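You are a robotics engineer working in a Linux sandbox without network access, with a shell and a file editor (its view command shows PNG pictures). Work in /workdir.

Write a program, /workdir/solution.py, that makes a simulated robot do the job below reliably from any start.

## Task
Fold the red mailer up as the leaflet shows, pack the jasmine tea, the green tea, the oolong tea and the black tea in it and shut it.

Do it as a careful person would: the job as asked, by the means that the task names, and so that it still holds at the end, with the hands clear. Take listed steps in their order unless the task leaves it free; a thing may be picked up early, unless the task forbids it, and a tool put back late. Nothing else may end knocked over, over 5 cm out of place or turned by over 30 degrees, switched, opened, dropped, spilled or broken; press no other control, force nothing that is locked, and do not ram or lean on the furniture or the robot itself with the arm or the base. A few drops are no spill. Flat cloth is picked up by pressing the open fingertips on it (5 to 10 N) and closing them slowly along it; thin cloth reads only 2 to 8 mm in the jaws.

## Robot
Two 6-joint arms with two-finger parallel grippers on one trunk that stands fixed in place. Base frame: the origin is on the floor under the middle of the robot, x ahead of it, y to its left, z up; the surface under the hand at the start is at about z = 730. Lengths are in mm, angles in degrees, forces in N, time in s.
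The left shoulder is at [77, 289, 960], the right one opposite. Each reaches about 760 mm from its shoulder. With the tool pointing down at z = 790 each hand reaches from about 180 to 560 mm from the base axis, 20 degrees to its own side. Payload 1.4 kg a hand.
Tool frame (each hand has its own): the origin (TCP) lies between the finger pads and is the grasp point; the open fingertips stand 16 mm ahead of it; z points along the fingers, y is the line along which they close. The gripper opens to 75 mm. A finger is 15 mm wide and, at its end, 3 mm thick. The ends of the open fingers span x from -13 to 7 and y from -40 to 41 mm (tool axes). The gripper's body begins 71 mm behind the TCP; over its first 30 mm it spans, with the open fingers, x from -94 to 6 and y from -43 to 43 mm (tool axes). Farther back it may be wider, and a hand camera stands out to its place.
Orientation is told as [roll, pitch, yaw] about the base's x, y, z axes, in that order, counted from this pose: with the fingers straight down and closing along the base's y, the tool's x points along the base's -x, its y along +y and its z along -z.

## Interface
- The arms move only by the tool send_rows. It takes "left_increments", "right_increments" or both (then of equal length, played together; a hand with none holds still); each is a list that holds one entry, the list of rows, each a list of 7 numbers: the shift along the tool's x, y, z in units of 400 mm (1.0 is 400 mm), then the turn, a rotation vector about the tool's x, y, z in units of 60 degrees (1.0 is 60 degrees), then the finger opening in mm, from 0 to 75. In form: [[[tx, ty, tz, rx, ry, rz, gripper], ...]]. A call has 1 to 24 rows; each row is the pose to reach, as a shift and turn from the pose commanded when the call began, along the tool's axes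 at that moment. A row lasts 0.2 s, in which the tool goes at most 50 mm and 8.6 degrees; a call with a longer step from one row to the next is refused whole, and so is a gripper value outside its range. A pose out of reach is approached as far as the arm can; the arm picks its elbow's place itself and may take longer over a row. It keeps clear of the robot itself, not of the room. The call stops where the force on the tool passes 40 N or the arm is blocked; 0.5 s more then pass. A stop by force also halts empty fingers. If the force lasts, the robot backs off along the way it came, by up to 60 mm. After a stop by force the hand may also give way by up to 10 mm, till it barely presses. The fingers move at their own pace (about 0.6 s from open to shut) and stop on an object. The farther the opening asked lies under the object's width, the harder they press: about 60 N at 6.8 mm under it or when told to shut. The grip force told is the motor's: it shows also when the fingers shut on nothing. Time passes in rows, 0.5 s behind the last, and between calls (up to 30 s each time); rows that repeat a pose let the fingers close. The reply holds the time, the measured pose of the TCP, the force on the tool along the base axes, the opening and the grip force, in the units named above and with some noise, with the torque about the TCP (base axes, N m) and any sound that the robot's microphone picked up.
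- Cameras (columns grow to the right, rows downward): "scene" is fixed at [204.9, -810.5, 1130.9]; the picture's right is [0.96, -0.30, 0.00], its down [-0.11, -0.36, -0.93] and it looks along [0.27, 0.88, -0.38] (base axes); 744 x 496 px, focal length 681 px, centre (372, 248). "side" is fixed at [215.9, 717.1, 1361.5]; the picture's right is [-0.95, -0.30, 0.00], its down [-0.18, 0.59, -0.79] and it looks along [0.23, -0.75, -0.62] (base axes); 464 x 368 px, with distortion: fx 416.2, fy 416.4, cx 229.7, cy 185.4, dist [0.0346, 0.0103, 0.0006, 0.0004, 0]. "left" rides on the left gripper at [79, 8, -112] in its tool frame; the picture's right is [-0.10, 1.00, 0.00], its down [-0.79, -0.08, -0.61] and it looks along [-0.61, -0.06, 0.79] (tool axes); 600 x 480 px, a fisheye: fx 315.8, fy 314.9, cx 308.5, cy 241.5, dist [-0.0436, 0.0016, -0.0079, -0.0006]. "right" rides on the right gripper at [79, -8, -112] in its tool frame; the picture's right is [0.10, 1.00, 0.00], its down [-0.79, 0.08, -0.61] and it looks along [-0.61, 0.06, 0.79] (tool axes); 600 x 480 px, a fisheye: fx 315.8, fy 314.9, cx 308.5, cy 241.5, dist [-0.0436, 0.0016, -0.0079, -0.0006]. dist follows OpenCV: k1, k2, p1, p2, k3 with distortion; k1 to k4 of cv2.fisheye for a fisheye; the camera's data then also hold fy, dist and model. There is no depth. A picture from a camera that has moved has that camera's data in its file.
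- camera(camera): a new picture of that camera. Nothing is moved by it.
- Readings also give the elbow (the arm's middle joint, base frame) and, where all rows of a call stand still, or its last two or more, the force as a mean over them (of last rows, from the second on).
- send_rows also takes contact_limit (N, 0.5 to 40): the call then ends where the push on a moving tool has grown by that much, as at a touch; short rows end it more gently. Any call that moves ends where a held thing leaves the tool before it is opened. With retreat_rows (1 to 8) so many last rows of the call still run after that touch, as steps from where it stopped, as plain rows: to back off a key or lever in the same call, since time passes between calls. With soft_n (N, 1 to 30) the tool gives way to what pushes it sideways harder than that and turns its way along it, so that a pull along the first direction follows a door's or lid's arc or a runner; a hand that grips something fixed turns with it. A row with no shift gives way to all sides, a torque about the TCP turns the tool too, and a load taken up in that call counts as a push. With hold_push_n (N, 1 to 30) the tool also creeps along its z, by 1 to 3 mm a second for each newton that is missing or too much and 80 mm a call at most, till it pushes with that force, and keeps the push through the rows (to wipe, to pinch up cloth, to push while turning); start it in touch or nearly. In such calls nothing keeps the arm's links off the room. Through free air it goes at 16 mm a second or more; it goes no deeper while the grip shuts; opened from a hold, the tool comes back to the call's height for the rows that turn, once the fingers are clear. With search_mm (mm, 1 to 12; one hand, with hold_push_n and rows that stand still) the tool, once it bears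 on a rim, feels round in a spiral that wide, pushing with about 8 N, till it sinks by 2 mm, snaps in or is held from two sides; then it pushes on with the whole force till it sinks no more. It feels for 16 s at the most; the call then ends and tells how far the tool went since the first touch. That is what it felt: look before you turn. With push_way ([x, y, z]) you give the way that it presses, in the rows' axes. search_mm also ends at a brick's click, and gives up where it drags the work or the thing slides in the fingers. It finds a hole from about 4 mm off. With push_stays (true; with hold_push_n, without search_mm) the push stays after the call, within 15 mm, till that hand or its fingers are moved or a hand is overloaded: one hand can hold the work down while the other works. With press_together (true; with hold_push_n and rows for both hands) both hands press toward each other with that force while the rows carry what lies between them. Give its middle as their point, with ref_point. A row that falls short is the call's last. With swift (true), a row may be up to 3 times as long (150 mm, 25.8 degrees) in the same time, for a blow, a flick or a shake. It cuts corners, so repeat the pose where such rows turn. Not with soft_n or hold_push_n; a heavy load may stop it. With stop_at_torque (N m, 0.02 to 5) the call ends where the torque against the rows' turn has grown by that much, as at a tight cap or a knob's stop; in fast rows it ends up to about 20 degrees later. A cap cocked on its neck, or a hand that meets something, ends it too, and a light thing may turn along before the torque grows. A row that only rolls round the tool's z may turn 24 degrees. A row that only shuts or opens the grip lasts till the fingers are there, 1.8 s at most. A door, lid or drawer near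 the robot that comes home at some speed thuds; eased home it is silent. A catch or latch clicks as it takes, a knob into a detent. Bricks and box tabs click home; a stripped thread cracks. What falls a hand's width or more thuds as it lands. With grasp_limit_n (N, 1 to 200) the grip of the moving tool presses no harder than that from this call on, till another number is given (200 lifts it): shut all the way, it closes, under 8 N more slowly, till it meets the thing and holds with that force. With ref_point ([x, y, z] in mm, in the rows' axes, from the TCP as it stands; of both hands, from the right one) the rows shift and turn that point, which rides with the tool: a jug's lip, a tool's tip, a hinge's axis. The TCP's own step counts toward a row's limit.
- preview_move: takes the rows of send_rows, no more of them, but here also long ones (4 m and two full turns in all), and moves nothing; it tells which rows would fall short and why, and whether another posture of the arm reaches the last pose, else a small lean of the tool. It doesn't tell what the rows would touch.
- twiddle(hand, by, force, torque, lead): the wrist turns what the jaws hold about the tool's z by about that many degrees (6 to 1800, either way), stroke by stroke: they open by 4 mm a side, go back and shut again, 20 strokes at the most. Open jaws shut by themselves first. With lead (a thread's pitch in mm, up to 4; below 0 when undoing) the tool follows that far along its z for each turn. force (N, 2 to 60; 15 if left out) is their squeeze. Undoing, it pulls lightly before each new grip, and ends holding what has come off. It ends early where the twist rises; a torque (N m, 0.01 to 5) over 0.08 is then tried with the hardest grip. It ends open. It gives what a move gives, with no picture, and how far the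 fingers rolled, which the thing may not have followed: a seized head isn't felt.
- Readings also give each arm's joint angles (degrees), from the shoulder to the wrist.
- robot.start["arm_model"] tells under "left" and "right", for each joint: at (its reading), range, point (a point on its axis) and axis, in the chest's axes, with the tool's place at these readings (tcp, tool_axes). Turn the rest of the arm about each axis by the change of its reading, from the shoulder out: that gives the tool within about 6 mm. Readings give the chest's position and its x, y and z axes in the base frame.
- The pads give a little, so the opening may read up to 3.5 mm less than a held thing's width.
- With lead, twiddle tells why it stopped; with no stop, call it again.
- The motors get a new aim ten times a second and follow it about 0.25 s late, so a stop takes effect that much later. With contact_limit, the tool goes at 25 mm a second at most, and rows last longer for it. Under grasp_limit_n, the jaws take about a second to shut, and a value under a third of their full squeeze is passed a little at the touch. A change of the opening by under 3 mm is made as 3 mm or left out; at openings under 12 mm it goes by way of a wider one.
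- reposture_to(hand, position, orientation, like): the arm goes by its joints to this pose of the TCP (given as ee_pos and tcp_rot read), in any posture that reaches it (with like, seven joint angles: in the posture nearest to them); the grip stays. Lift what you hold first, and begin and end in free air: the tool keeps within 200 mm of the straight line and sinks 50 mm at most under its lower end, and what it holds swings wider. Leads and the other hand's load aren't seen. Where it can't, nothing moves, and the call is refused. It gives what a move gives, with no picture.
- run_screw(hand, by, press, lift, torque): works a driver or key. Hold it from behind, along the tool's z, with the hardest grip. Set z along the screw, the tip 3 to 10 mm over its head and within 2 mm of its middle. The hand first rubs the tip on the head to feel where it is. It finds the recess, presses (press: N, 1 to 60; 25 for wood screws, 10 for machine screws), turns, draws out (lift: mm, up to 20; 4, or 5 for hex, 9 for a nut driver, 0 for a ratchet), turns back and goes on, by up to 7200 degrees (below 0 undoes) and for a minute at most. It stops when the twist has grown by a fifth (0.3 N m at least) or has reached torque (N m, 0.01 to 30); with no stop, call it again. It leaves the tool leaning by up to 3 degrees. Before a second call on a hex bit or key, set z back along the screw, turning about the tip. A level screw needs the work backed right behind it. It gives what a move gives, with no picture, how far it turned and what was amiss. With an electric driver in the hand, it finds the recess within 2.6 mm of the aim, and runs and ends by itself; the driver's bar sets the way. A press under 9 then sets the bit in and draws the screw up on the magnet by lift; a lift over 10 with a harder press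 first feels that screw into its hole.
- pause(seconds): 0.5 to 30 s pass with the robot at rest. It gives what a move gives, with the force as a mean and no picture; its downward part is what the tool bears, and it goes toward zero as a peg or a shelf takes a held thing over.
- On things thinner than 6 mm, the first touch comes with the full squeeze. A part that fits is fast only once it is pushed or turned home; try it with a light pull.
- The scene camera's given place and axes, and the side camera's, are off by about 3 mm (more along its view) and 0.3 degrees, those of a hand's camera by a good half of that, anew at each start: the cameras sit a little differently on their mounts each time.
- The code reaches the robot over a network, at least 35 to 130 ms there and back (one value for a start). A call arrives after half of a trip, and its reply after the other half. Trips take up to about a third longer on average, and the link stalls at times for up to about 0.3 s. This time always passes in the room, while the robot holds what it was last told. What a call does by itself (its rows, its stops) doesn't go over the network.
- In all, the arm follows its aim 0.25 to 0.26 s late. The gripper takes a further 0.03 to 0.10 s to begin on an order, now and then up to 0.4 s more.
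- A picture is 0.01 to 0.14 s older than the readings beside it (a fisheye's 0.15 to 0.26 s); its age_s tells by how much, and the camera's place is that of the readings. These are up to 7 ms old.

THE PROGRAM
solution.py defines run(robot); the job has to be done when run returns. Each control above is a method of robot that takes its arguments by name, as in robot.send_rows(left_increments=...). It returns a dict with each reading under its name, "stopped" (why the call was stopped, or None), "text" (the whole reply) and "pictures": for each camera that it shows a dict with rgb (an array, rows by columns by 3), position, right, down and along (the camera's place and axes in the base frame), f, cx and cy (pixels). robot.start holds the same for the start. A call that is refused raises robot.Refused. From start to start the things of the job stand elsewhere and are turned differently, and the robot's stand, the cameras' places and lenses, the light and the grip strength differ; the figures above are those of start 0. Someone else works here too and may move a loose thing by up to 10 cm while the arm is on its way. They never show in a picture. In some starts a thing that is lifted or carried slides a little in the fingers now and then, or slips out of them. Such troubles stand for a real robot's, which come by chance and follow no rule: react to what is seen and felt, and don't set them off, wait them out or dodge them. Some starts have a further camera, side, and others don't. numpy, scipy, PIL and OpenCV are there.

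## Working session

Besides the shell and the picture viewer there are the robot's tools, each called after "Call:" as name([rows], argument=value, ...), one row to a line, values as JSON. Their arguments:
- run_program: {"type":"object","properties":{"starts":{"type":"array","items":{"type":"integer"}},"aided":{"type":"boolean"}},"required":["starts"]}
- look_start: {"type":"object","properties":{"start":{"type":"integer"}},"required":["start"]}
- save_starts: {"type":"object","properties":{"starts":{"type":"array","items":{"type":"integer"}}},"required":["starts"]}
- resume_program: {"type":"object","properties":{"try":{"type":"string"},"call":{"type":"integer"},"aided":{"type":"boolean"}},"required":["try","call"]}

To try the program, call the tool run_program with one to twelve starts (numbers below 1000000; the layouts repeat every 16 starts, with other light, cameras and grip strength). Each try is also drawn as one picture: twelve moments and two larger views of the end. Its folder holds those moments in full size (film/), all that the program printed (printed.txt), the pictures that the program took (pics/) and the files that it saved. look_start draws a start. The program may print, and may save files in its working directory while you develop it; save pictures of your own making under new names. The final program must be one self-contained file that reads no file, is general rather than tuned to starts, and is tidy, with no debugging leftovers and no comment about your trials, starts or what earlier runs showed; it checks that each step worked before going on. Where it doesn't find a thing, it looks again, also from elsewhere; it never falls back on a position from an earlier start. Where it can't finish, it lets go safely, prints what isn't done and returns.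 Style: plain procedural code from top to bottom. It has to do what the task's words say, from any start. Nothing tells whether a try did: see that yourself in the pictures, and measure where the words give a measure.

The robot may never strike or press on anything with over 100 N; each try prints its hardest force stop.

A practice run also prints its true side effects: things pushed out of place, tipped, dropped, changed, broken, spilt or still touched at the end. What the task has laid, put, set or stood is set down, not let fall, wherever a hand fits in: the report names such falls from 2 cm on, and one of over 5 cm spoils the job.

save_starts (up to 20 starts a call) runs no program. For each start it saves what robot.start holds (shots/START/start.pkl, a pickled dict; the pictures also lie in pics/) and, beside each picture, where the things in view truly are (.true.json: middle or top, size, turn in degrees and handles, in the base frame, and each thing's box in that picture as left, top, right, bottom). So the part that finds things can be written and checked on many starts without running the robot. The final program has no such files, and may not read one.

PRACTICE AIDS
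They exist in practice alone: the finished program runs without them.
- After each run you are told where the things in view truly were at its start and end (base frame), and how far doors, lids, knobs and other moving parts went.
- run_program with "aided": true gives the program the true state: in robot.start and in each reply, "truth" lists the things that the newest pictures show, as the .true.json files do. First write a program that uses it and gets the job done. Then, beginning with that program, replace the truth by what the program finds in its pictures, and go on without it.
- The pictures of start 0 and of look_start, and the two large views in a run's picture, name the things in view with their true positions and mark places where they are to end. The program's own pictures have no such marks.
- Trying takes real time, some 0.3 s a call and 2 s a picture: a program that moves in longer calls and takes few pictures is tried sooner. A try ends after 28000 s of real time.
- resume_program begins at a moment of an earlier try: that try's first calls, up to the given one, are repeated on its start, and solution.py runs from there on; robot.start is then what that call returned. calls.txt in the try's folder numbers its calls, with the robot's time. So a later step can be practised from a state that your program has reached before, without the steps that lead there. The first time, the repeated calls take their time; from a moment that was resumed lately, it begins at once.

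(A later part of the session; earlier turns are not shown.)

Call:
run_program(starts=[16,17,18,19,20,21,22,23,24,25,26,27], aided=true)

```text
start 16: the program ran to its end; ended at 1214 s after 853 calls; force stops 1, the hardest at 40 N; side effects: none; picture: runs/116_start16/film.png
truly, at the start (base frame, mm): red mailer middle [413.0, -2.0, 731.0], turned -88.0 degrees; jasmine tea middle [325.0, 313.0, 740.0], turned -120.0 degrees; red mailer inside top [417.0, -2.0, 732.0], turned -88.0 degrees; green tea middle [300.0, -216.0, 740.0], turned 145.0 degrees; oolong tea middle [523.0, 220.0, 740.0], turned 164.0 degrees; black tea middle [454.0, -304.0, 740.0], turned 18.0 degrees; red mailer right front ear middle [333.0, -119.0, 731.0], turned to -0.0 degrees (shut 90.0, open 0.0); red mailer right inner wall middle [420.0, -187.0, 731.0], turned to 0.0 degrees (shut 90.0, open 0.0); red mailer right wall top middle [419.0, -155.0, 731.0], turned to 0.0 degrees (shut 90.0, open 0.0); red mailer right outer wall middle [418.0, -123.0, 731.0], turned to -0.0 degrees (shut 90.0, open 0.0); red mailer left front ear middle [325.0, 109.0, 731.0], turned to -0.0 degrees (shut 90.0, open 0.0); red mailer left wall top middle [407.0, 151.0, 731.0], turned to 0.0 degrees (shut 90.0, open 0.0); red mailer left inner wall middle [406.0, 183.0, 731.0], turned to 0.0 degrees (shut 90.0, open 0.0); red mailer left outer wall middle [408.0, 119.0, 731.0], turned to -0.0 degrees (shut 90.0, open 0.0); red mailer right back ear middle [501.0, -113.0, 731.0], turned to 0.0 degrees (shut 90.0, open 0.0); red mailer front wall middle [328.0, -5.0, 731.0], turned to 0.0 degrees (shut 90.0, open 0.0)
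truly, at the end (base frame, mm): red mailer right wall top middle [396.0, -90.0, 790.0], turned to 83.8 degrees (shut 90.0, open 0.0); red mailer left wall top middle [414.0, 88.0, 790.0], turned to 86.9 degrees (shut 90.0, open 0.0); red mailer right outer wall middle [396.0, -93.0, 761.0], turned to 89.6 degrees (shut 90.0, open 0.0); red mailer right lid wing middle [397.0, -82.0, 766.0], turned to 91.9 degrees (shut 90.0, open 0.0); red mailer right inner wall middle [396.0, -87.0, 762.0], turned to 95.4 degrees (shut 90.0, open 0.0); red mailer left outer wall middle [414.0, 91.0, 761.0], turned to 89.5 degrees (shut 90.0, open 0.0); red mailer left lid wing middle [413.0, 79.0, 766.0], turned to 95.2 degrees (shut 90.0, open 0.0); red mailer left inner wall middle [413.0, 84.0, 761.0], turned to 92.4 degrees (shut 90.0, open 0.0); red mailer lid middle [405.0, -1.0, 788.0], turned to 90.9 degrees (shut 90.0, open 0.0); red mailer front wall middle [349.0, 4.0, 760.0], turned to 89.1 degrees (shut 90.0, open 0.0); red mailer tuck flap middle [351.0, 4.0, 759.0], turned to 88.8 degrees (shut 90.0, open 0.0)
truly, parts that move: red mailer right front ear turns from 90 (shut) to 0 (open) degrees: -0 at the start, -76 to 164.4 on the way, 89.5 at the end; red mailer right inner wall turns from 90 (shut) to 0 (open) degrees: 0 at the start, -0.1 to 135.2 on the way, 95.4 at the end; red mailer right wall top turns from 90 (shut) to 0 (open) degrees: 0 at the start, -1.9 to 88 on the way, 83.8 at the end; red mailer right outer wall turns from 90 (shut) to 0 (open) degrees: -0 at the start, -5.5 to 90.5 on the way, 89.6 at the end; red mailer left front ear turns from 90 (shut) to 0 (open) degrees: -0 at the start, -76 to 169.8 on the way, 89.5 at the end; red mailer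 left wall top turns from 90 (shut) to 0 (open) degrees: 0 at the start, -1.8 to 89.7 on the way, 86.9 at the end; red mailer left inner wall turns from 90 (shut) to 0 (open) degrees: 0 at the start, 0 to 139.9 on the way, 92.4 at the end; red mailer left outer wall turns from 90 (shut) to 0 (open) degrees: -0 at the start, -10.6 to 90.5 on the way, 89.5 at the end
219 TROUBLE the move ended early: stopped in row 8 (left hand): the arm was blocked; the commanded pose is now the measured one [('raise_back', 1572), ('s
469 TROUBLE the move ended early: stopped in row 2 (left hand): the force on the tool passed its limit at 40 N (the readings are from after the stop); the
The mailer is folded, packed and shut.

start 17: the program ran to its end; ended at 1557 s after 1028 calls; force stops 0; side effects: none; picture: runs/116_start17/film.png
truly, at the start (base frame, mm): red mailer middle [333.0, -17.0, 731.0], turned -107.0 degrees; jasmine tea middle [250.0, 349.0, 740.0], turned -163.0 degrees; red mailer inside top [337.0, -19.0, 732.0], turned -107.0 degrees; green tea middle [354.0, -274.0, 740.0], turned 140.0 degrees; oolong tea middle [361.0, 295.0, 740.0], turned -147.0 degrees; black tea middle [464.0, -277.0, 740.0], turned -173.0 degrees; red mailer left front ear middle [286.0, 116.0, 731.0], turned to -0.0 degrees (shut 90.0, open 0.0); red mailer left outer wall middle [369.0, 99.0, 731.0], turned to -0.0 degrees (shut 90.0, open 0.0); red mailer left wall top middle [378.0, 130.0, 731.0], turned to 0.0 degrees (shut 90.0, open 0.0); red mailer left inner wall middle [387.0, 160.0, 731.0], turned to 0.0 degrees (shut 90.0, open 0.0); red mailer front wall middle [252.0, 7.0, 731.0], turned to 0.0 degrees (shut 90.0, open 0.0); red mailer left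 back ear middle [447.0, 67.0, 731.0], turned to 0.0 degrees (shut 90.0, open 0.0); red mailer back wall middle [415.0, -42.0, 731.0], turned to -0.0 degrees (shut 90.0, open 0.0); red mailer left lid wing middle [527.0, 32.0, 731.0], turned to 0.0 degrees (shut 90.0, open 0.0); red mailer right inner wall middle [280.0, -195.0, 731.0], turned to 0.0 degrees (shut 90.0, open 0.0); red mailer right front ear middle [220.0, -102.0, 731.0], turned to -0.0 degrees (shut 90.0, open 0.0)
truly, at the end (base frame, mm): oolong tea middle [517.0, -7.0, 762.0], turned -96.0 degrees; black tea middle [505.0, -76.0, 762.0], turned -94.0 degrees; red mailer right lid wing middle [495.0, -125.0, 801.0], turned to 88.1 degrees (shut 90.0, open 0.0); red mailer right wall top middle [497.0, -132.0, 790.0], turned to 82.8 degrees (shut 90.0, open 0.0); red mailer tuck flap middle [457.0, -36.0, 827.0], turned to 85.2 degrees (shut 90.0, open 0.0); red mailer right outer wall middle [496.0, -135.0, 761.0], turned to 89.6 degrees (shut 90.0, open 0.0); red mailer lid middle [518.0, -44.0, 819.0], turned to 57.9 degrees (shut 90.0, open 0.0); red mailer front wall middle [453.0, -36.0, 760.0], turned to 90.6 degrees (shut 90.0, open 0.0); red mailer left lid wing middle [516.0, 37.0, 801.0], turned to 94.7 degrees (shut 90.0, open 0.0); red mailer left wall top middle [520.0, 46.0, 790.0], turned to 92.3 degrees (shut 90.0, open 0.0); red mailer left outer wall middle [521.0, 48.0, 761.0], turned to 89.5 degrees (shut 90.0, open 0.0)
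truly, parts that move: red mailer left front ear turns from 90 (shut) to 0 (open) degrees: -0 at the start, -71.8 to 163.6 on the way, 89.5 at the end; red mailer left outer wall turns from 90 (shut) to 0 (open) degrees: -0 at the start, -2 to 90.5 on the way, 89.5 at the end; red mailer left wall top turns from 90 (shut) to 0 (open) degrees: 0 at the start, -4.2 to 95.2 on the way, 92.3 at the end; red mailer left inner wall turns from 90 (shut) to 0 (open) degrees: 0 at the start, 0 to 140.8 on the way, 87 at the end; red mailer front wall turns from 90 (shut) to 0 (open) degrees: 0 at the start, 0 to 164.7 on the way, 90.6 at the end; red mailer left back ear turns from 90 (shut) to 0 (open) degrees: 0 at the start, -1.2 to 159.1 on the way, 89.7 at the end; red mailer back wall turns from 90 (shut) to 0 (open) degrees: -0 at the start, -0.5 to 91.3 on the way, 90.2 at the end; red mailer left lid wing turns from 90 (shut) to 0 (open) degrees: 0 at the start, -3 to 172 on the way, 94.7 at the end
727 TROUBLE the left hand cannot take that pose [('fold_flaps', 1820), ('fold', 1152), ('sweep', 1141), ('travel', 522), ('within_limits', 277)]
770 TROUBLE the left hand cannot take that pose [('fold_flaps', 1820), ('fold', 1152), ('sweep', 1141), ('travel', 522), ('within_limits', 277)]
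811 TROUBLE the left hand cannot take that pose [('fold_flaps', 1820), ('fold', 1152), ('sweep', 1141), ('travel', 522), ('within_limits', 277)]
931 TROUBLE the crease of the lid stands at only 85 degrees [('shut', 1873), ('require', 1034)]
968 TROUBLE the crease of the lid stands at only 56 degrees [('shut', 1873), ('require', 1034)]
992 TROUBLE the left hand cannot take that pose [('shut', 1858), ('follow', 500), ('plan', 464), ('within_limits', 277)]
Stopped because the left hand cannot take that pose. Not done: shut the lid.

start 18: the program ran to its end; ended at 1189 s after 794 calls; force stops 0; side effects: none; picture: runs/116_start18/film.png
truly, at the start (base frame, mm): red mailer middle [425.0, -145.0, 731.0], turned -68.0 degrees; jasmine tea middle [581.0, 240.0, 740.0], turned -18.0 degrees; red mailer inside top [429.0, -144.0, 732.0], turned -68.0 degrees; green tea middle [445.0, -438.0, 740.0], turned 117.0 degrees; oolong tea middle [480.0, 175.0, 740.0], turned -55.0 degrees; black tea middle [657.0, -346.0, 740.0], turned 92.0 degrees; red mailer right front ear middle [391.0, -283.0, 731.0], turned to -0.0 degrees (shut 90.0, open 0.0); red mailer right inner wall middle [496.0, -317.0, 731.0], turned to 0.0 degrees (shut 90.0, open 0.0); red mailer right wall top middle [484.0, -287.0, 731.0], turned to 0.0 degrees (shut 90.0, open 0.0); red mailer front wall middle [346.0, -178.0, 731.0], turned to 0.0 degrees (shut 90.0, open 0.0); red mailer right outer wall middle [471.0, -258.0, 731.0], turned to -0.0 degrees (shut 90.0, open 0.0)
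truly, at the end (base frame, mm): red mailer middle [403.0, -8.0, 731.0], turned -97.0 degrees; jasmine tea middle [402.0, 24.0, 742.0], turned -96.0 degrees; red mailer inside top [407.0, -9.0, 732.0], turned -97.0 degrees; green tea middle [397.0, -38.0, 742.0], turned 84.0 degrees; oolong tea middle [408.0, 26.0, 762.0], turned -96.0 degrees; black tea middle [403.0, -36.0, 762.0], turned 85.0 degrees; red mailer right lid wing middle [457.0, -119.0, 845.0], turned to 0.1 degrees (shut 90.0, open 0.0); red mailer right wall top middle [392.0, -97.0, 790.0], turned to 82.8 degrees (shut 90.0, open 0.0); red mailer left lid wing middle [458.0, 66.0, 849.0], turned to 95.0 degrees (shut 90.0, open 0.0); red mailer tuck flap middle [484.0, -18.0, 923.0], turned to 0.1 degrees (shut 90.0, open 0.0); red mailer left wall top middle [413.0, 81.0, 790.0], turned to 88.1 degrees (shut 90.0, open 0.0); red mailer right outer wall middle [392.0, -100.0, 761.0], turned to 89.6 degrees (shut 90.0, open 0.0); red mailer right inner wall middle [392.0, -94.0, 762.0], turned to 96.4 degrees (shut 90.0, open 0.0); red mailer left front ear middle [382.0, 84.0, 759.0], turned to 89.5 degrees (shut 90.0, open 0.0); red mailer left outer wall middle [414.0, 84.0, 761.0], turned to 89.5 degrees (shut 90.0, open 0.0); red mailer lid middle [469.0, -16.0, 844.0], turned to -10.5 degrees (shut 90.0, open 0.0)
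truly, parts that move: red mailer right front ear turns from 90 (shut) to 0 (open) degrees: -0 at the start, -63 to 164.9 on the way, 89.5 at the end; red mailer right inner wall turns from 90 (shut) to 0 (open) degrees: 0 at the start, 0 to 134.4 on the way, 96.4 at the end; red mailer right wall top turns from 90 (shut) to 0 (open) degrees: 0 at the start, -2 to 90.9 on the way, 82.8 at the end; red mailer front wall turns from 90 (shut) to 0 (open) degrees: 0 at the start, 0 to 163.5 on the way, 90.5 at the end; red mailer right outer wall turns from 90 (shut) to 0 (open) degrees: -0 at the start, -1.8 to 90.5 on the way, 89.6 at the end; red mailer left inner wall turns from 90 (shut) to 0 (open) degrees: 0 at the start, 0 to 143.8 on the way, 91.2 at the end; red mailer left wall top turns from 90 (shut) to 0 (open) degrees: 0 at the start, -5.5 to 91.2 on the way, 88.1 at the end; red mailer left outer wall turns from 90 (shut) to 0 (open) degrees: -0 at the start, -12.3 to 90.5 on the way, 89.5 at the end
663 TROUBLE the left hand cannot take that pose [('fold_flaps', 1820), ('fold', 1152), ('sweep', 1141), ('travel', 522), ('within_limits', 277)]
706 TROUBLE the left hand cannot take that pose [('fold_flaps', 1820), ('fold', 1152), ('sweep', 1141), ('travel', 522), ('within_limits', 277)]
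747 TROUBLE the left hand cannot take that pose [('fold_flaps', 1820), ('fold', 1152), ('sweep', 1141), ('travel', 522), ('within_limits', 277)]
Stopped because the left hand cannot take that pose. Not done: fold the flaps of the lid, fold the last wing, shut the lid.

start 19: the program ran to its end; ended at 990 s after 707 calls; force stops 1, the hardest at 40 N; side effects: none; picture: runs/116_start19/film.png
truly, at the start (base frame, mm): red mailer middle [396.0, 21.0, 731.0], turned -90.0 degrees; jasmine tea middle [573.0, 353.0, 740.0], turned -98.0 degrees; red mailer inside top [400.0, 21.0, 732.0], turned -90.0 degrees; green tea middle [296.0, -237.0, 740.0], turned -1.0 degrees; oolong tea middle [545.0, 238.0, 740.0], turned -115.0 degrees; black tea middle [443.0, -276.0, 740.0], turned -45.0 degrees; red mailer left outer wall middle [396.0, 142.0, 731.0], turned to -0.0 degrees (shut 90.0, open 0.0); red mailer left wall top middle [396.0, 174.0, 731.0], turned to 0.0 degrees (shut 90.0, open 0.0); red mailer left inner wall middle [396.0, 206.0, 731.0], turned to 0.0 degrees (shut 90.0, open 0.0); red mailer left front ear middle [312.0, 135.0, 731.0], turned to -0.0 degrees (shut 90.0, open 0.0); red mailer right front ear middle [313.0, -93.0, 731.0], turned to -0.0 degrees (shut 90.0, open 0.0); red mailer left back ear middle [480.0, 135.0, 731.0], turned to 0.0 degrees (shut 90.0, open 0.0); red mailer right wall top middle [397.0, -133.0, 731.0], turned to 0.0 degrees (shut 90.0, open 0.0); red mailer right inner wall middle [397.0, -164.0, 731.0], turned to 0.0 degrees (shut 90.0, open 0.0); red mailer right outer wall middle [397.0, -101.0, 731.0], turned to -0.0 degrees (shut 90.0, open 0.0); red mailer front wall middle [311.0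, 21.0, 731.0], turned to 0.0 degrees (shut 90.0, open 0.0)
truly, at the end (base frame, mm): red mailer right wall top middle [402.0, -93.0, 790.0], turned to 82.1 degrees (shut 90.0, open 0.0); red mailer left wall top middle [425.0, 84.0, 790.0], turned to 82.0 degrees (shut 90.0, open 0.0); red mailer right outer wall middle [402.0, -96.0, 761.0], turned to 89.6 degrees (shut 90.0, open 0.0); red mailer right lid wing middle [403.0, -86.0, 766.0], turned to 90.7 degrees (shut 90.0, open 0.0); red mailer right inner wall middle [403.0, -90.0, 762.0], turned to 97.1 degrees (shut 90.0, open 0.0); red mailer left outer wall middle [425.0, 87.0, 761.0], turned to 89.6 degrees (shut 90.0, open 0.0); red mailer left lid wing middle [423.0, 76.0, 766.0], turned to 92.9 degrees (shut 90.0, open 0.0); red mailer left inner wall middle [424.0, 81.0, 762.0], turned to 97.3 degrees (shut 90.0, open 0.0); red mailer lid middle [414.0, -5.0, 788.0], turned to 91.0 degrees (shut 90.0, open 0.0); red mailer front wall middle [357.0, 3.0, 760.0], turned to 89.1 degrees (shut 90.0, open 0.0); red mailer tuck flap middle [360.0, 2.0, 759.0], turned to 88.6 degrees (shut 90.0, open 0.0)
truly, parts that move: red mailer left outer wall turns from 90 (shut) to 0 (open) degrees: -0 at the start, -2.5 to 90.5 on the way, 89.6 at the end; red mailer left wall top turns from 90 (shut) to 0 (open) degrees: 0 at the start, -1.4 to 85 on the way, 82 at the end; red mailer left inner wall turns from 90 (shut) to 0 (open) degrees: 0 at the start, 0 to 139.8 on the way, 97.3 at the end; red mailer left front ear turns from 90 (shut) to 0 (open) degrees: -0 at the start, -55.1 to 165.3 on the way, 89.5 at the end; red mailer right front ear turns from 90 (shut) to 0 (open) degrees: -0 at the start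, -55.1 to 166.7 on the way, 89.5 at the end; red mailer left back ear turns from 90 (shut) to 0 (open) degrees: 0 at the start, -1.2 to 158.6 on the way, 89.5 at the end; red mailer right wall top turns from 90 (shut) to 0 (open) degrees: 0 at the start, -2.2 to 86.8 on the way, 82.1 at the end; red mailer right inner wall turns from 90 (shut) to 0 (open) degrees: 0 at the start, -0.1 to 136.6 on the way, 97.1 at the end
The mailer is folded, packed and shut.

start 20: the program ran to its end; ended at 1089 s after 724 calls; force stops 1, the hardest at 53 N; side effects: none; picture: runs/116_start20/film.png
truly, at the start (base frame, mm): red mailer middle [296.0, -53.0, 731.0], turned -99.0 degrees; jasmine tea middle [511.0, 282.0, 740.0], turned -83.0 degrees; red mailer inside top [300.0, -54.0, 732.0], turned -99.0 degrees; green tea middle [366.0, -350.0, 740.0], turned 116.0 degrees; oolong tea middle [469.0, 139.0, 740.0], turned -40.0 degrees; black tea middle [499.0, -331.0, 740.0], turned 33.0 degrees; red mailer right outer wall middle [277.0, -173.0, 731.0], turned to -0.0 degrees (shut 90.0, open 0.0); red mailer right wall top middle [273.0, -205.0, 731.0], turned to 0.0 degrees (shut 90.0, open 0.0); red mailer right inner wall middle [268.0, -236.0, 731.0], turned to 0.0 degrees (shut 90.0, open 0.0); red mailer right front ear middle [196.0, -153.0, 731.0], turned to -0.0 degrees (shut 90.0, open 0.0); red mailer right back ear middle [362.0, -179.0, 731.0], turned to 0.0 degrees (shut 90.0, open 0.0); red mailer front wall middle [212.0, -40.0, 731.0], turned to 0.0 degrees (shut 90.0, open 0.0); red mailer back wall middle [381.0, -66.0, 731.0], turned to -0.0 degrees (shut 90.0, open 0.0); red mailer right lid wing middle [449.0, -182.0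, 731.0], turned to 0.0 degrees (shut 90.0, open 0.0); red mailer lid middle [464.0, -79.0, 731.0], turned to -0.0 degrees (shut 90.0, open 0.0); red mailer left outer wall middle [315.0, 67.0, 731.0], turned to -0.0 degrees (shut 90.0, open 0.0)
truly, at the end (base frame, mm): red mailer right wall top middle [383.0, -92.0, 790.0], turned to 85.9 degrees (shut 90.0, open 0.0); red mailer left wall top middle [402.0, 86.0, 790.0], turned to 88.0 degrees (shut 90.0, open 0.0); red mailer right outer wall middle [383.0, -95.0, 761.0], turned to 89.5 degrees (shut 90.0, open 0.0); red mailer right lid wing middle [383.0, -84.0, 766.0], turned to 91.1 degrees (shut 90.0, open 0.0); red mailer right inner wall middle [383.0, -88.0, 761.0], turned to 93.4 degrees (shut 90.0, open 0.0); red mailer left outer wall middle [402.0, 89.0, 761.0], turned to 89.5 degrees (shut 90.0, open 0.0); red mailer left lid wing middle [401.0, 77.0, 766.0], turned to 94.8 degrees (shut 90.0, open 0.0); red mailer left inner wall middle [401.0, 83.0, 761.0], turned to 91.3 degrees (shut 90.0, open 0.0); red mailer lid middle [392.0, -3.0, 788.0], turned to 91.0 degrees (shut 90.0, open 0.0); red mailer front wall middle [336.0, 3.0, 760.0], turned to 89.1 degrees (shut 90.0, open 0.0); red mailer tuck flap middle [338.0, 3.0, 759.0], turned to 88.7 degrees (shut 90.0, open 0.0); red mailer back wall middle [448.0, -9.0, 761.0], turned to 91.3 degrees (shut 90.0, open 0.0)
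truly, parts that move: red mailer right outer wall turns from 90 (shut) to 0 (open) degrees: -0 at the start, -2.5 to 90.5 on the way, 89.5 at the end; red mailer right wall top turns from 90 (shut) to 0 (open) degrees: 0 at the start, -2.2 to 90.4 on the way, 85.9 at the end; red mailer right inner wall turns from 90 (shut) to 0 (open) degrees: 0 at the start, -0.1 to 139.1 on the way, 93.4 at the end; red mailer right front ear turns from 90 (shut) to 0 (open) degrees: -0 at the start, -73.7 to 165.3 on the way, 89.5 at the end; red mailer right back ear turns from 90 (shut) to 0 (open) degrees: 0 at the start, -5.9 to 168.1 on the way, 89.5 at the end; red mailer front wall turns from 90 (shut) to 0 (open) degrees: 0 at the start, 0 to 164.7 on the way, 89.1 at the end; red mailer back wall turns from 90 (shut) to 0 (open) degrees: -0 at the start, -0.3 to 91.3 on the way, 91.3 at the end; red mailer right lid wing turns from 90 (shut) to 0 (open) degrees: 0 at the start, -2.4 to 169 on the way, 91.1 at the end
The mailer is folded, packed and shut.

start 21: the program ran to its end; ended at 1304 s after 866 calls; force stops 1, the hardest at 51 N; side effects: none; picture: runs/116_start21/film.png
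truly, at the start (base frame, mm): red mailer middle [415.0, 71.0, 731.0], turned -120.0 degrees; jasmine tea middle [356.0, 379.0, 740.0], turned 64.0 degrees; red mailer inside top [418.0, 69.0, 732.0], turned -120.0 degrees; green tea middle [425.0, -173.0, 740.0], turned 81.0 degrees; oolong tea middle [625.0, 275.0, 740.0], turned 138.0 degrees; black tea middle [582.0, -200.0, 740.0], turned -122.0 degrees; red mailer front wall middle [341.0, 114.0, 731.0], turned to 0.0 degrees (shut 90.0, open 0.0); red mailer left front ear middle [399.0, 212.0, 731.0], turned to -0.0 degrees (shut 90.0, open 0.0); red mailer right front ear middle [285.0, 14.0, 731.0], turned to -0.0 degrees (shut 90.0, open 0.0); red mailer left outer wall middle [476.0, 177.0, 731.0], turned to -0.0 degrees (shut 90.0, open 0.0); red mailer left wall top middle [492.0, 204.0, 731.0], turned to 0.0 degrees (shut 90.0, open 0.0); red mailer left inner wall middle [507.0, 232.0, 731.0], turned to 0.0 degrees (shut 90.0, open 0.0); red mailer right outer wall middle [354.0, -34.0, 731.0], turned to -0.0 degrees (shut 90.0, open 0.0); red mailer right wall top middle [338.0, -62.0, 731.0], turned to 0.0 degrees (shut 90.0, open 0.0); red mailer back wall middle [489.0, 29.0, 731.0], turned to -0.0 degrees (shut 90.0, open 0.0); red mailer left back ear middle [545.0, 128.0, 731.0], turned to 0.0 degrees (shut 90.0, open 0.0)
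truly, at the end (base frame, mm): red mailer right wall top middle [393.0, -98.0, 790.0], turned to 86.2 degrees (shut 90.0, open 0.0); red mailer left wall top middle [417.0, 80.0, 790.0], turned to 87.7 degrees (shut 90.0, open 0.0); red mailer right outer wall middle [393.0, -101.0, 761.0], turned to 89.5 degrees (shut 90.0, open 0.0); red mailer right lid wing middle [394.0, -91.0, 766.0], turned to 90.2 degrees (shut 90.0, open 0.0); red mailer right inner wall middle [394.0, -94.0, 761.0], turned to 93.1 degrees (shut 90.0, open 0.0); red mailer left outer wall middle [417.0, 82.0, 761.0], turned to 89.5 degrees (shut 90.0, open 0.0); red mailer left lid wing middle [415.0, 71.0, 766.0], turned to 95.0 degrees (shut 90.0, open 0.0); red mailer left inner wall middle [417.0, 76.0, 761.0], turned to 91.6 degrees (shut 90.0, open 0.0); red mailer lid middle [405.0, -9.0, 788.0], turned to 90.9 degrees (shut 90.0, open 0.0); red mailer front wall middle [349.0, -2.0, 760.0], turned to 89.1 degrees (shut 90.0, open 0.0); red mailer tuck flap middle [351.0, -2.0, 760.0], turned to 88.7 degrees (shut 90.0, open 0.0)
truly, parts that move: red mailer front wall turns from 90 (shut) to 0 (open) degrees: 0 at the start, -0.1 to 160.9 on the way, 89.1 at the end; red mailer left front ear turns from 90 (shut) to 0 (open) degrees: -0 at the start, -54.5 to 167 on the way, 89.5 at the end; red mailer right front ear turns from 90 (shut) to 0 (open) degrees: -0 at the start, -54.5 to 167.3 on the way, 89.5 at the end; red mailer left outer wall turns from 90 (shut) to 0 (open) degrees: -0 at the start, -2 to 90.5 on the way, 89.5 at the end; red mailer left wall top turns from 90 (shut) to 0 (open) degrees: 0 at the start, -1.5 to 90.7 on the way, 87.7 at the end; red mailer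 left inner wall turns from 90 (shut) to 0 (open) degrees: 0 at the start, -0.2 to 138.8 on the way, 91.6 at the end; red mailer right outer wall turns from 90 (shut) to 0 (open) degrees: -0 at the start, -1.8 to 90.5 on the way, 89.5 at the end; red mailer right wall top turns from 90 (shut) to 0 (open) degrees: 0 at the start, -2.2 to 90.7 on the way, 86.2 at the end
98 TROUBLE the crease of the left inner stands at only 1 degrees [('curl_sides', 1935), ('curl_side', 1529), ('wrench', 1080), ('require', 1034)]
255 TROUBLE the left hand has lost the left wing [('raise_back', 1578), ('regrip', 1217)]
370 TROUBLE the crease of the front stands at only 75 degrees [('raise_front', 1614), ('require', 1034)]
The mailer is folded, packed and shut.

start 22: the program ran to its end; ended at 1077 s after 757 calls; force stops 0; side effects: none; picture: runs/116_start22/film.png
truly, at the start (base frame, mm): red mailer middle [377.0, -31.0, 731.0], turned -88.0 degrees; jasmine tea middle [469.0, 258.0, 740.0], turned -90.0 degrees; red mailer inside top [381.0, -31.0, 732.0], turned -88.0 degrees; green tea middle [577.0, -320.0, 740.0], turned -141.0 degrees; oolong tea middle [625.0, 261.0, 740.0], turned 128.0 degrees; black tea middle [279.0, -320.0, 740.0], turned -158.0 degrees; red mailer right front ear middle [296.0, -148.0, 731.0], turned to -0.0 degrees (shut 90.0, open 0.0); red mailer right outer wall middle [381.0, -153.0, 731.0], turned to -0.0 degrees (shut 90.0, open 0.0); red mailer right wall top middle [382.0, -185.0, 731.0], turned to 0.0 degrees (shut 90.0, open 0.0); red mailer front wall middle [291.0, -34.0, 731.0], turned to 0.0 degrees (shut 90.0, open 0.0); red mailer right inner wall middle [383.0, -216.0, 731.0], turned to 0.0 degrees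 (shut 90.0, open 0.0); red mailer right back ear middle [464.0, -142.0, 731.0], turned to 0.0 degrees (shut 90.0, open 0.0); red mailer back wall middle [462.0, -28.0, 731.0], turned to -0.0 degrees (shut 90.0, open 0.0); red mailer left front ear middle [289.0, 80.0, 731.0], turned to -0.0 degrees (shut 90.0, open 0.0); red mailer left outer wall middle [373.0, 90.0, 731.0], turned to -0.0 degrees (shut 90.0, open 0.0); red mailer right lid wing middle [551.0, -129.0, 731.0], turned to 0.0 degrees (shut 90.0, open 0.0)
truly, at the end (base frame, mm): red mailer right wall top middle [389.0, -91.0, 790.0], turned to 83.8 degrees (shut 90.0, open 0.0); red mailer left wall top middle [408.0, 87.0, 790.0], turned to 81.2 degrees (shut 90.0, open 0.0); red mailer right outer wall middle [389.0, -94.0, 761.0], turned to 89.6 degrees (shut 90.0, open 0.0); red mailer right lid wing middle [390.0, -83.0, 766.0], turned to 92.1 degrees (shut 90.0, open 0.0); red mailer right inner wall middle [390.0, -88.0, 762.0], turned to 95.5 degrees (shut 90.0, open 0.0); red mailer left outer wall middle [408.0, 90.0, 761.0], turned to 89.6 degrees (shut 90.0, open 0.0); red mailer left lid wing middle [407.0, 78.0, 766.0], turned to 95.3 degrees (shut 90.0, open 0.0); red mailer left inner wall middle [407.0, 84.0, 762.0], turned to 98.0 degrees (shut 90.0, open 0.0); red mailer lid middle [399.0, -2.0, 788.0], turned to 91.0 degrees (shut 90.0, open 0.0); red mailer front wall middle [342.0, 4.0, 760.0], turned to 89.1 degrees (shut 90.0, open 0.0); red mailer tuck flap middle [345.0, 4.0, 759.0], turned to 88.7 degrees (shut 90.0, open 0.0); red mailer back wall middle [454.0, -8.0, 761.0], turned to 91.3 degrees (shut 90.0, open 0.0)
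truly, parts that move: red mailer right front ear turns from 90 (shut) to 0 (open) degrees: -0 at the start, -61.1 to 165.3 on the way, 89.5 at the end; red mailer right outer wall turns from 90 (shut) to 0 (open) degrees: -0 at the start, -4 to 90.4 on the way, 89.6 at the end; red mailer right wall top turns from 90 (shut) to 0 (open) degrees: 0 at the start, -2.2 to 87.6 on the way, 83.8 at the end; red mailer front wall turns from 90 (shut) to 0 (open) degrees: 0 at the start, 0 to 163.1 on the way, 89.1 at the end; red mailer right inner wall turns from 90 (shut) to 0 (open) degrees: 0 at the start, 0 to 132.4 on the way, 95.5 at the end; red mailer right back ear turns from 90 (shut) to 0 (open) degrees: 0 at the start, -5.8 to 166.2 on the way, 89.5 at the end; red mailer back wall turns from 90 (shut) to 0 (open) degrees: -0 at the start, -1.4 to 91.3 on the way, 91.3 at the end; red mailer left front ear turns from 90 (shut) to 0 (open) degrees: -0 at the start, -61.1 to 167.4 on the way, 89.5 at the end
481 TROUBLE the move ended early: stopped in row 1 (right hand): the held thing left the tool; the commanded pose is now the measured one [('right_wall', 
The mailer is folded, packed and shut.

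start 23: the program ran to its end; ended at 1095 s after 763 calls; force stops 0; side effects: none; picture: runs/116_start23/film.png
truly, at the start (base frame, mm): red mailer middle [512.0, 68.0, 731.0], turned 35.0 degrees; jasmine tea middle [379.0, 385.0, 740.0], turned -9.0 degrees; red mailer inside top [510.0, 71.0, 732.0], turned 35.0 degrees; green tea middle [518.0, -226.0, 740.0], turned -66.0 degrees; oolong tea middle [485.0, 439.0, 740.0], turned 48.0 degrees; black tea middle [648.0, -211.0, 740.0], turned 121.0 degrees; red mailer tuck flap middle [368.0, 272.0, 731.0], turned to -0.0 degrees (shut 90.0, open 0.0); red mailer left lid wing middle [329.0, 148.0, 731.0], turned to 0.0 degrees (shut 90.0, open 0.0); red mailer lid middle [414.0, 207.0, 731.0], turned to -0.0 degrees (shut 90.0, open 0.0); red mailer left back ear middle [371.0, 71.0, 731.0], turned to 0.0 degrees (shut 90.0, open 0.0); red mailer back wall middle [463.0, 138.0, 731.0], turned to -0.0 degrees (shut 90.0, open 0.0); red mailer right lid wing middle [499.0, 267.0, 731.0], turned to 0.0 degrees (shut 90.0, open 0.0); red mailer right back ear middle [557.0, 202.0, 731.0], turned to 0.0 degrees (shut 90.0, open 0.0); red mailer left outer wall middle [413.0, -2.0, 731.0], turned to -0.0 degrees (shut 90.0, open 0.0); red mailer left wall top middle [387.0, -21.0, 731.0], turned to -0.0 degrees (shut 90.0, open 0.0); red mailer left inner wall middle [361.0, -39.0, 731.0], turned to 0.0 degrees (shut 90.0, open 0.0)
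truly, at the end (base frame, mm): red mailer left wall top middle [415.0, 93.0, 790.0], turned to 88.6 degrees (shut 90.0, open 0.0); red mailer right wall top middle [391.0, -84.0, 790.0], turned to 86.4 degrees (shut 90.0, open 0.0); red mailer left outer wall middle [415.0, 96.0, 761.0], turned to 89.5 degrees (shut 90.0, open 0.0); red mailer left lid wing middle [414.0, 85.0, 766.0], turned to 93.6 degrees (shut 90.0, open 0.0); red mailer left inner wall middle [415.0, 90.0, 761.0], turned to 90.7 degrees (shut 90.0, open 0.0); red mailer right outer wall middle [391.0, -87.0, 761.0], turned to 89.5 degrees (shut 90.0, open 0.0); red mailer right lid wing middle [392.0, -77.0, 766.0], turned to 89.4 degrees (shut 90.0, open 0.0); red mailer right inner wall middle [392.0, -81.0, 761.0], turned to 92.9 degrees (shut 90.0, open 0.0); red mailer lid middle [403.0, 5.0, 788.0], turned to 91.0 degrees (shut 90.0, open 0.0); red mailer front wall middle [347.0, 12.0, 760.0], turned to 89.1 degrees (shut 90.0, open 0.0); red mailer tuck flap middle [350.0, 12.0, 759.0], turned to 88.6 degrees (shut 90.0, open 0.0); red mailer back wall middle [458.0, -3.0, 761.0], turned to 91.3 degrees (shut 90.0, open 0.0)
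truly, parts that move: red mailer tuck flap turns from 90 (shut) to 0 (open) degrees: -0 at the start, -0 to 155.2 on the way, 88.6 at the end; red mailer left lid wing turns from 90 (shut) to 0 (open) degrees: 0 at the start, -3.2 to 172 on the way, 93.6 at the end; red mailer lid turns from 90 (shut) to 0 (open) degrees: -0 at the start, -9.2 to 91 on the way, 91 at the end; red mailer left back ear turns from 90 (shut) to 0 (open) degrees: 0 at the start, -1.2 to 157.1 on the way, 89.5 at the end; red mailer back wall turns from 90 (shut) to 0 (open) degrees: -0 at the start, -0.5 to 91.3 on the way, 91.3 at the end; red mailer right lid wing turns from 90 (shut) to 0 (open) degrees: 0 at the start, -1.3 to 159.1 on the way, 89.4 at the end; red mailer right back ear turns from 90 (shut) to 0 (open) degrees: 0 at the start, -5.5 to 172 on the way, 89.5 at the end; red mailer left outer wall turns from 90 (shut) to 0 (open) degrees: -0 at the start, -2.2 to 90.5 on the way, 89.5 at the end
The mailer is folded, packed and shut.

start 24: the program ran to its end; ended at 528 s after 359 calls; force stops 0; side effects: none; picture: runs/116_start24/film.png
truly, at the start (base frame, mm): red mailer middle [325.0, 32.0, 731.0], turned -118.0 degrees; jasmine tea middle [497.0, 277.0, 740.0], turned 107.0 degrees; red mailer inside top [328.0, 30.0, 732.0], turned -118.0 degrees; green tea middle [315.0, -230.0, 740.0], turned 30.0 degrees; oolong tea middle [270.0, 315.0, 740.0], turned -53.0 degrees; black tea middle [414.0, -290.0, 740.0], turned -119.0 degrees; red mailer right back ear middle [345.0, -108.0, 731.0], turned to 0.0 degrees (shut 90.0, open 0.0); red mailer right lid wing middle [426.0, -140.0, 731.0], turned to 0.0 degrees (shut 90.0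, open 0.0); red mailer right wall top middle [252.0, -103.0, 731.0], turned to 0.0 degrees (shut 90.0, open 0.0); red mailer left front ear middle [305.0, 172.0, 731.0], turned to -0.0 degrees (shut 90.0, open 0.0); red mailer right outer wall middle [267.0, -75.0, 731.0], turned to -0.0 degrees (shut 90.0, open 0.0); red mailer right inner wall middle [237.0, -131.0, 731.0], turned to 0.0 degrees (shut 90.0, open 0.0); red mailer left wall top middle [397.0, 168.0, 731.0], turned to 0.0 degrees (shut 90.0, open 0.0); red mailer left outer wall middle [382.0, 139.0, 731.0], turned to -0.0 degrees (shut 90.0, open 0.0); red mailer left inner wall middle [412.0, 195.0, 731.0], turned to 0.0 degrees (shut 90.0, open 0.0); red mailer back wall middle [400.0, -8.0, 731.0], turned to -0.0 degrees (shut 90.0, open 0.0)
truly, at the end (base frame, mm): red mailer middle [353.0, 43.0, 731.0], turned -68.0 degrees; jasmine tea middle [547.0, 357.0, 740.0], turned 97.0 degrees; red mailer inside top [357.0, 45.0, 733.0], turned -68.0 degrees; green tea middle [308.0, -298.0, 740.0], turned -90.0 degrees; oolong tea middle [270.0, 315.0, 740.0], turned -53.0 degrees; black tea middle [414.0, -290.0, 740.0], turned -119.0 degrees; red mailer left inner wall middle [287.0, 203.0, 756.0], turned to 56.4 degrees (shut 90.0, open 0.0); red mailer left wall top middle [294.0, 185.0, 732.0], turned to -0.3 degrees (shut 90.0, open 0.0); red mailer left outer wall middle [307.0, 156.0, 732.0], turned to 0.3 degrees (shut 90.0, open 0.0); red mailer left back ear middle [387.0, 181.0, 731.0], turned to 0.2 degrees (shut 90.0, open 0.0); red mailer right inner wall middle [418.0, -114.0, 757.0], turned to 59.8 degrees (shut 90.0, open 0.0); red mailer left lid wing middle [473.0, 201.0, 743.0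], turned to 33.0 degrees (shut 90.0, open 0.0); red mailer right front ear middle [319.0, -94.0, 732.0], turned to 1.3 degrees (shut 90.0, open 0.0); red mailer left front ear middle [232.0, 117.0, 732.0], turned to 0.7 degrees (shut 90.0, open 0.0); red mailer right wall top middle [412.0, -99.0, 731.0], turned to 0.8 degrees (shut 90.0, open 0.0); red mailer right outer wall middle [399.0, -69.0, 731.0], turned to 0.0 degrees (shut 90.0, open 0.0)
truly, parts that move: red mailer right back ear turns from 90 (shut) to 0 (open) degrees: 0 at the start, 0 to 0.9 on the way, 0.8 at the end; red mailer right lid wing turns from 90 (shut) to 0 (open) degrees: 0 at the start, 0 to 1 on the way, 0.9 at the end; red mailer right wall top turns from 90 (shut) to 0 (open) degrees: 0 at the start, -1 to 13.4 on the way, 0.8 at the end; red mailer left front ear turns from 90 (shut) to 0 (open) degrees: -0 at the start, -0 to 0.7 on the way, 0.7 at the end; red mailer right outer wall turns from 90 (shut) to 0 (open) degrees: -0 at the start, -4.5 to 3.7 on the way, 0 at the end; red mailer right inner wall turns from 90 (shut) to 0 (open) degrees: 0 at the start, 0 to 121.2 on the way, 59.8 at the end; red mailer left wall top turns from 90 (shut) to 0 (open) degrees: 0 at the start, -0.3 to 8.6 on the way, -0.3 at the end; red mailer left outer wall turns from 90 (shut) to 0 (open) degrees: -0 at the start, -0.1 to 1.3 on the way, 0.3 at the end
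203 TROUBLE the crease of the left wing stands at only -0 degrees [('raise_back', 1570), ('wrench', 1080), ('require', 1034)]
271 TROUBLE the left hand cannot take that pose [('raise_back', 1571), ('take', 1176), ('approach', 1022), ('travel', 522), ('within_limits', 277)]
310 TROUBLE the move ended early: stopped in row 9 (left hand): the arm was blocked; the commanded pose is now the measured one [('raise_back', 1572), ('s
Stopped because the move ended early: stopped in row 9 (left hand): the arm was blocked; the commanded pose is now the measured one. Not done: raise the back wall, raise the front wall, fold the left ears, fold the right ears, roll in the left wall, roll in the right wall, pack the jasmine tea, pack the green tea, pack the oolong tea, pack the black tea, fold the flaps of the lid, fold the last wing, shut the lid.

start 25: the program ran to its end; ended at 1060 s after 731 calls; force stops 0; side effects: none; picture: runs/116_start25/film.png
truly, at the start (base frame, mm): red mailer middle [412.0, -80.0, 731.0], turned -87.0 degrees; jasmine tea middle [514.0, 211.0, 740.0], turned 100.0 degrees; red mailer inside top [416.0, -80.0, 732.0], turned -87.0 degrees; green tea middle [384.0, -367.0, 740.0], turned -18.0 degrees; oolong tea middle [308.0, 197.0, 740.0], turned -148.0 degrees; black tea middle [532.0, -325.0, 740.0], turned 164.0 degrees; red mailer right inner wall middle [422.0, -265.0, 731.0], turned to 0.0 degrees (shut 90.0, open 0.0); red mailer right wall top middle [420.0, -233.0, 731.0], turned to 0.0 degrees (shut 90.0, open 0.0); red mailer right front ear middle [334.0, -198.0, 731.0], turned to -0.0 degrees (shut 90.0, open 0.0); red mailer right outer wall middle [418.0, -201.0, 731.0], turned to -0.0 degrees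 (shut 90.0, open 0.0); red mailer right back ear middle [502.0, -189.0, 731.0], turned to 0.0 degrees (shut 90.0, open 0.0); red mailer left front ear middle [322.0, 30.0, 731.0], turned to -0.0 degrees (shut 90.0, open 0.0); red mailer front wall middle [327.0, -84.0, 731.0], turned to 0.0 degrees (shut 90.0, open 0.0); red mailer left inner wall middle [402.0, 105.0, 731.0], turned to 0.0 degrees (shut 90.0, open 0.0); red mailer left wall top middle [404.0, 74.0, 731.0], turned to 0.0 degrees (shut 90.0, open 0.0); red mailer left outer wall middle [406.0, 42.0, 731.0], turned to -0.0 degrees (shut 90.0, open 0.0)
truly, at the end (base frame, mm): red mailer middle [405.0, -3.0, 731.0], turned -97.0 degrees; red mailer right wall top middle [394.0, -92.0, 790.0], turned to 86.2 degrees (shut 90.0, open 0.0); red mailer left wall top middle [417.0, 86.0, 790.0], turned to 88.0 degrees (shut 90.0, open 0.0); red mailer right outer wall middle [394.0, -94.0, 761.0], turned to 89.5 degrees (shut 90.0, open 0.0); red mailer right lid wing middle [395.0, -84.0, 766.0], turned to 91.5 degrees (shut 90.0, open 0.0); red mailer right inner wall middle [395.0, -88.0, 761.0], turned to 93.0 degrees (shut 90.0, open 0.0); red mailer left outer wall middle [417.0, 89.0, 761.0], turned to 89.5 degrees (shut 90.0, open 0.0); red mailer left lid wing middle [415.0, 77.0, 766.0], turned to 93.9 degrees (shut 90.0, open 0.0); red mailer left inner wall middle [416.0, 83.0, 761.0], turned to 91.3 degrees (shut 90.0, open 0.0); red mailer lid middle [405.0, -3.0, 788.0], turned to 91.0 degrees (shut 90.0, open 0.0); red mailer front wall middle [349.0, 4.0, 760.0], turned to 89.1 degrees (shut 90.0, open 0.0); red mailer tuck flap middle [352.0, 4.0, 759.0], turned to 88.6 degrees (shut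 90.0, open 0.0); red mailer back wall middle [461.0, -10.0, 761.0], turned to 91.3 degrees (shut 90.0, open 0.0)
truly, parts that move: red mailer right inner wall turns from 90 (shut) to 0 (open) degrees: 0 at the start, 0 to 137.9 on the way, 93 at the end; red mailer right wall top turns from 90 (shut) to 0 (open) degrees: 0 at the start, -2 to 90.6 on the way, 86.2 at the end; red mailer right front ear turns from 90 (shut) to 0 (open) degrees: -0 at the start, -70.5 to 166 on the way, 89.5 at the end; red mailer right outer wall turns from 90 (shut) to 0 (open) degrees: -0 at the start, -1.7 to 90.5 on the way, 89.5 at the end; red mailer right back ear turns from 90 (shut) to 0 (open) degrees: 0 at the start, -5.2 to 166.7 on the way, 89.5 at the end; red mailer left front ear turns from 90 (shut) to 0 (open) degrees: -0 at the start, -70.5 to 164.5 on the way, 89.5 at the end; red mailer front wall turns from 90 (shut) to 0 (open) degrees: 0 at the start, -0.2 to 165.2 on the way, 89.1 at the end; red mailer left inner wall turns from 90 (shut) to 0 (open) degrees: 0 at the start, 0 to 138.7 on the way, 91.3 at the end
The mailer is folded, packed and shut.

start 26: the program ran to its end; ended at 1156 s after 798 calls; force stops 1, the hardest at 40 N; side effects: none; picture: runs/116_start26/film.png
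truly, at the start (base frame, mm): red mailer middle [429.0, -10.0, 731.0], turned -104.0 degrees; jasmine tea middle [498.0, 382.0, 740.0], turned -92.0 degrees; red mailer inside top [433.0, -11.0, 732.0], turned -104.0 degrees; green tea middle [570.0, -277.0, 740.0], turned -25.0 degrees; oolong tea middle [486.0, 298.0, 740.0], turned -105.0 degrees; black tea middle [475.0, -250.0, 740.0], turned 130.0 degrees; red mailer right wall top middle [391.0, -159.0, 731.0], turned to 0.0 degrees (shut 90.0, open 0.0); red mailer right inner wall middle [384.0, -190.0, 731.0], turned to 0.0 degrees (shut 90.0, open 0.0); red mailer right outer wall middle [399.0, -128.0, 731.0], turned to -0.0 degrees (shut 90.0, open 0.0); red mailer right front ear middle [320.0, -100.0, 731.0], turned to -0.0 degrees (shut 90.0, open 0.0); red mailer right back ear middle [483.0, -141.0, 731.0], turned to 0.0 degrees (shut 90.0, open 0.0); red mailer front wall middle [347.0, 11.0, 731.0], turned to 0.0 degrees (shut 90.0, open 0.0); red mailer back wall middle [512.0, -31.0, 731.0], turned to -0.0 degrees (shut 90.0, open 0.0); red mailer right lid wing middle [569.0, -153.0, 731.0], turned to 0.0 degrees (shut 90.0, open 0.0); red mailer left front ear middle [376.0, 121.0, 731.0], turned to -0.0 degrees (shut 90.0, open 0.0); red mailer lid middle [594.0, -52.0, 731.0], turned to -0.0 degrees (shut 90.0, open 0.0)
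truly, at the end (base frame, mm): red mailer right wall top middle [435.0, -107.0, 790.0], turned to 86.5 degrees (shut 90.0, open 0.0); red mailer right lid wing middle [436.0, -100.0, 767.0], turned to 89.2 degrees (shut 90.0, open 0.0); red mailer right outer wall middle [434.0, -110.0, 761.0], turned to 89.5 degrees (shut 90.0, open 0.0); red mailer right inner wall middle [435.0, -104.0, 761.0], turned to 92.7 degrees (shut 90.0, open 0.0); red mailer left wall top middle [461.0, 70.0, 790.0], turned to 86.1 degrees (shut 90.0, open 0.0); red mailer left outer wall middle [462.0, 73.0, 761.0], turned to 89.5 degrees (shut 90.0, open 0.0); red mailer left lid wing middle [460.0, 61.0, 767.0], turned to 95.3 degrees (shut 90.0, open 0.0); red mailer left inner wall middle [461.0, 67.0, 761.0], turned to 93.2 degrees (shut 90.0, open 0.0); red mailer lid middle [449.0, -19.0, 789.0], turned to 90.4 degrees (shut 90.0, open 0.0); red mailer tuck flap middle [395.0, -10.0, 761.0], turned to 89.2 degrees (shut 90.0, open 0.0); red mailer front wall middle [392.0, -10.0, 760.0], turned to 89.6 degrees (shut 90.0, open 0.0)
truly, parts that move: red mailer right wall top turns from 90 (shut) to 0 (open) degrees: 0 at the start, -2.1 to 90.5 on the way, 86.5 at the end; red mailer right inner wall turns from 90 (shut) to 0 (open) degrees: 0 at the start, -0.1 to 137.5 on the way, 92.7 at the end; red mailer right outer wall turns from 90 (shut) to 0 (open) degrees: -0 at the start, -1.2 to 90.5 on the way, 89.5 at the end; red mailer right front ear turns from 90 (shut) to 0 (open) degrees: -0 at the start, -72.5 to 165.8 on the way, 89.5 at the end; red mailer right back ear turns from 90 (shut) to 0 (open) degrees: 0 at the start, -6.4 to 166.2 on the way, 89.5 at the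 end; red mailer front wall turns from 90 (shut) to 0 (open) degrees: 0 at the start, 0 to 164.7 on the way, 89.6 at the end; red mailer back wall turns from 90 (shut) to 0 (open) degrees: -0 at the start, -0.5 to 91.3 on the way, 90.8 at the end; red mailer right lid wing turns from 90 (shut) to 0 (open) degrees: 0 at the start, -2.7 to 167.4 on the way, 89.2 at the end
236 TROUBLE the crease of the front stands at only 5 degrees [('raise_front', 1614), ('require', 1034)]
759 TROUBLE the crease of the lid stands at only 85 degrees [('shut', 1873), ('require', 1034)]
The mailer is folded, packed and shut.

start 27: the program ran to its end; ended at 225 s after 150 calls; force stops 0; side effects: none; picture: runs/116_start27/film.png
truly, at the start (base frame, mm): red mailer middle [363.0, -151.0, 731.0], turned -67.0 degrees; jasmine tea middle [445.0, 68.0, 740.0], turned 155.0 degrees; red mailer inside top [367.0, -149.0, 732.0], turned -67.0 degrees; green tea middle [374.0, -422.0, 740.0], turned -23.0 degrees; oolong tea middle [433.0, 241.0, 740.0], turned 141.0 degrees; black tea middle [242.0, -378.0, 740.0], turned 160.0 degrees; red mailer right front ear middle [329.0, -288.0, 731.0], turned to -0.0 degrees (shut 90.0, open 0.0); red mailer right inner wall middle [434.0, -322.0, 731.0], turned to 0.0 degrees (shut 90.0, open 0.0); red mailer right wall top middle [422.0, -293.0, 731.0], turned to 0.0 degrees (shut 90.0, open 0.0); red mailer right outer wall middle [410.0, -263.0, 731.0], turned to -0.0 degrees (shut 90.0, open 0.0); red mailer front wall middle [284.0, -184.0, 731.0], turned to 0.0 degrees (shut 90.0, open 0.0); red mailer right back ear middle [484.0, -224.0, 731.0], turned to 0.0 degrees (shut 90.0, open 0.0); red mailer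 back wall middle [442.0, -118.0, 731.0], turned to -0.0 degrees (shut 90.0, open 0.0); red mailer right lid wing middle [561.0, -181.0, 731.0], turned to 0.0 degrees (shut 90.0, open 0.0); red mailer left front ear middle [241.0, -78.0, 731.0], turned to -0.0 degrees (shut 90.0, open 0.0); red mailer left outer wall middle [316.0, -39.0, 731.0], turned to -0.0 degrees (shut 90.0, open 0.0)
truly, at the end (base frame, mm): red mailer middle [363.0, -151.0, 731.0], turned -67.0 degrees; jasmine tea middle [445.0, 68.0, 740.0], turned 155.0 degrees; red mailer inside top [367.0, -149.0, 732.0], turned -67.0 degrees; green tea middle [374.0, -422.0, 740.0], turned -23.0 degrees; oolong tea middle [433.0, 241.0, 740.0], turned 141.0 degrees; black tea middle [242.0, -378.0, 740.0], turned 160.0 degrees; red mailer right front ear middle [329.0, -288.0, 731.0], turned to -0.0 degrees (shut 90.0, open 0.0); red mailer front wall middle [284.0, -184.0, 731.0], turned to 0.0 degrees (shut 90.0, open 0.0); red mailer right outer wall middle [410.0, -263.0, 731.0], turned to -0.0 degrees (shut 90.0, open 0.0); red mailer right wall top middle [422.0, -293.0, 731.0], turned to 0.0 degrees (shut 90.0, open 0.0); red mailer right inner wall middle [434.0, -322.0, 731.0], turned to 0.0 degrees (shut 90.0, open 0.0); red mailer right back ear middle [484.0, -224.0, 731.0], turned to 0.0 degrees (shut 90.0, open 0.0); red mailer back wall middle [442.0, -118.0, 731.0], turned to -0.0 degrees (shut 90.0, open 0.0); red mailer left front ear middle [241.0, -78.0, 731.0], turned to -0.0 degrees (shut 90.0, open 0.0); red mailer left outer wall middle [316.0, -39.0, 731.0], turned to -0.0 degrees (shut 90.0, open 0.0); red mailer left inner wall middle [292.0, 20.0, 731.0], turned to 0.0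 degrees (shut 90.0, open 0.0)
truly, parts that move: red mailer right front ear turns from 90 (shut) to 0 (open) degrees: -0 at the start, -0 to -0 on the way, -0 at the end; red mailer right inner wall turns from 90 (shut) to 0 (open) degrees: 0 at the start, 0 to 0 on the way, 0 at the end; red mailer right wall top turns from 90 (shut) to 0 (open) degrees: 0 at the start, 0 to 0 on the way, 0 at the end; red mailer right outer wall turns from 90 (shut) to 0 (open) degrees: -0 at the start, -0 to -0 on the way, -0 at the end; red mailer front wall turns from 90 (shut) to 0 (open) degrees: 0 at the start, 0 to 0 on the way, 0 at the end; red mailer right back ear turns from 90 (shut) to 0 (open) degrees: 0 at the start, 0 to 0 on the way, 0 at the end; red mailer back wall turns from 90 (shut) to 0 (open) degrees: -0 at the start, -0 to -0 on the way, -0 at the end; red mailer right lid wing turns from 90 (shut) to 0 (open) degrees: 0 at the start, 0 to 0 on the way, 0 at the end
52 TROUBLE the black tea is not to be seen [('make_room', 1409), ('find_teas', 1292)]
83 TROUBLE the black tea is not to be seen [('make_room', 1409), ('find_teas', 1292)]
115 TROUBLE the black tea is not to be seen [('make_room', 1409), ('find_teas', 1292)]
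Stopped because the black tea is not to be seen. Not done: make room, crease the sides, raise the back wall, raise the front wall, fold the left ears, fold the right ears, roll in the left wall, roll in the right wall, pack the jasmine tea, pack the green tea, pack the oolong tea, pack the black tea, fold the flaps of the lid, fold the last wing, shut the lid.
```

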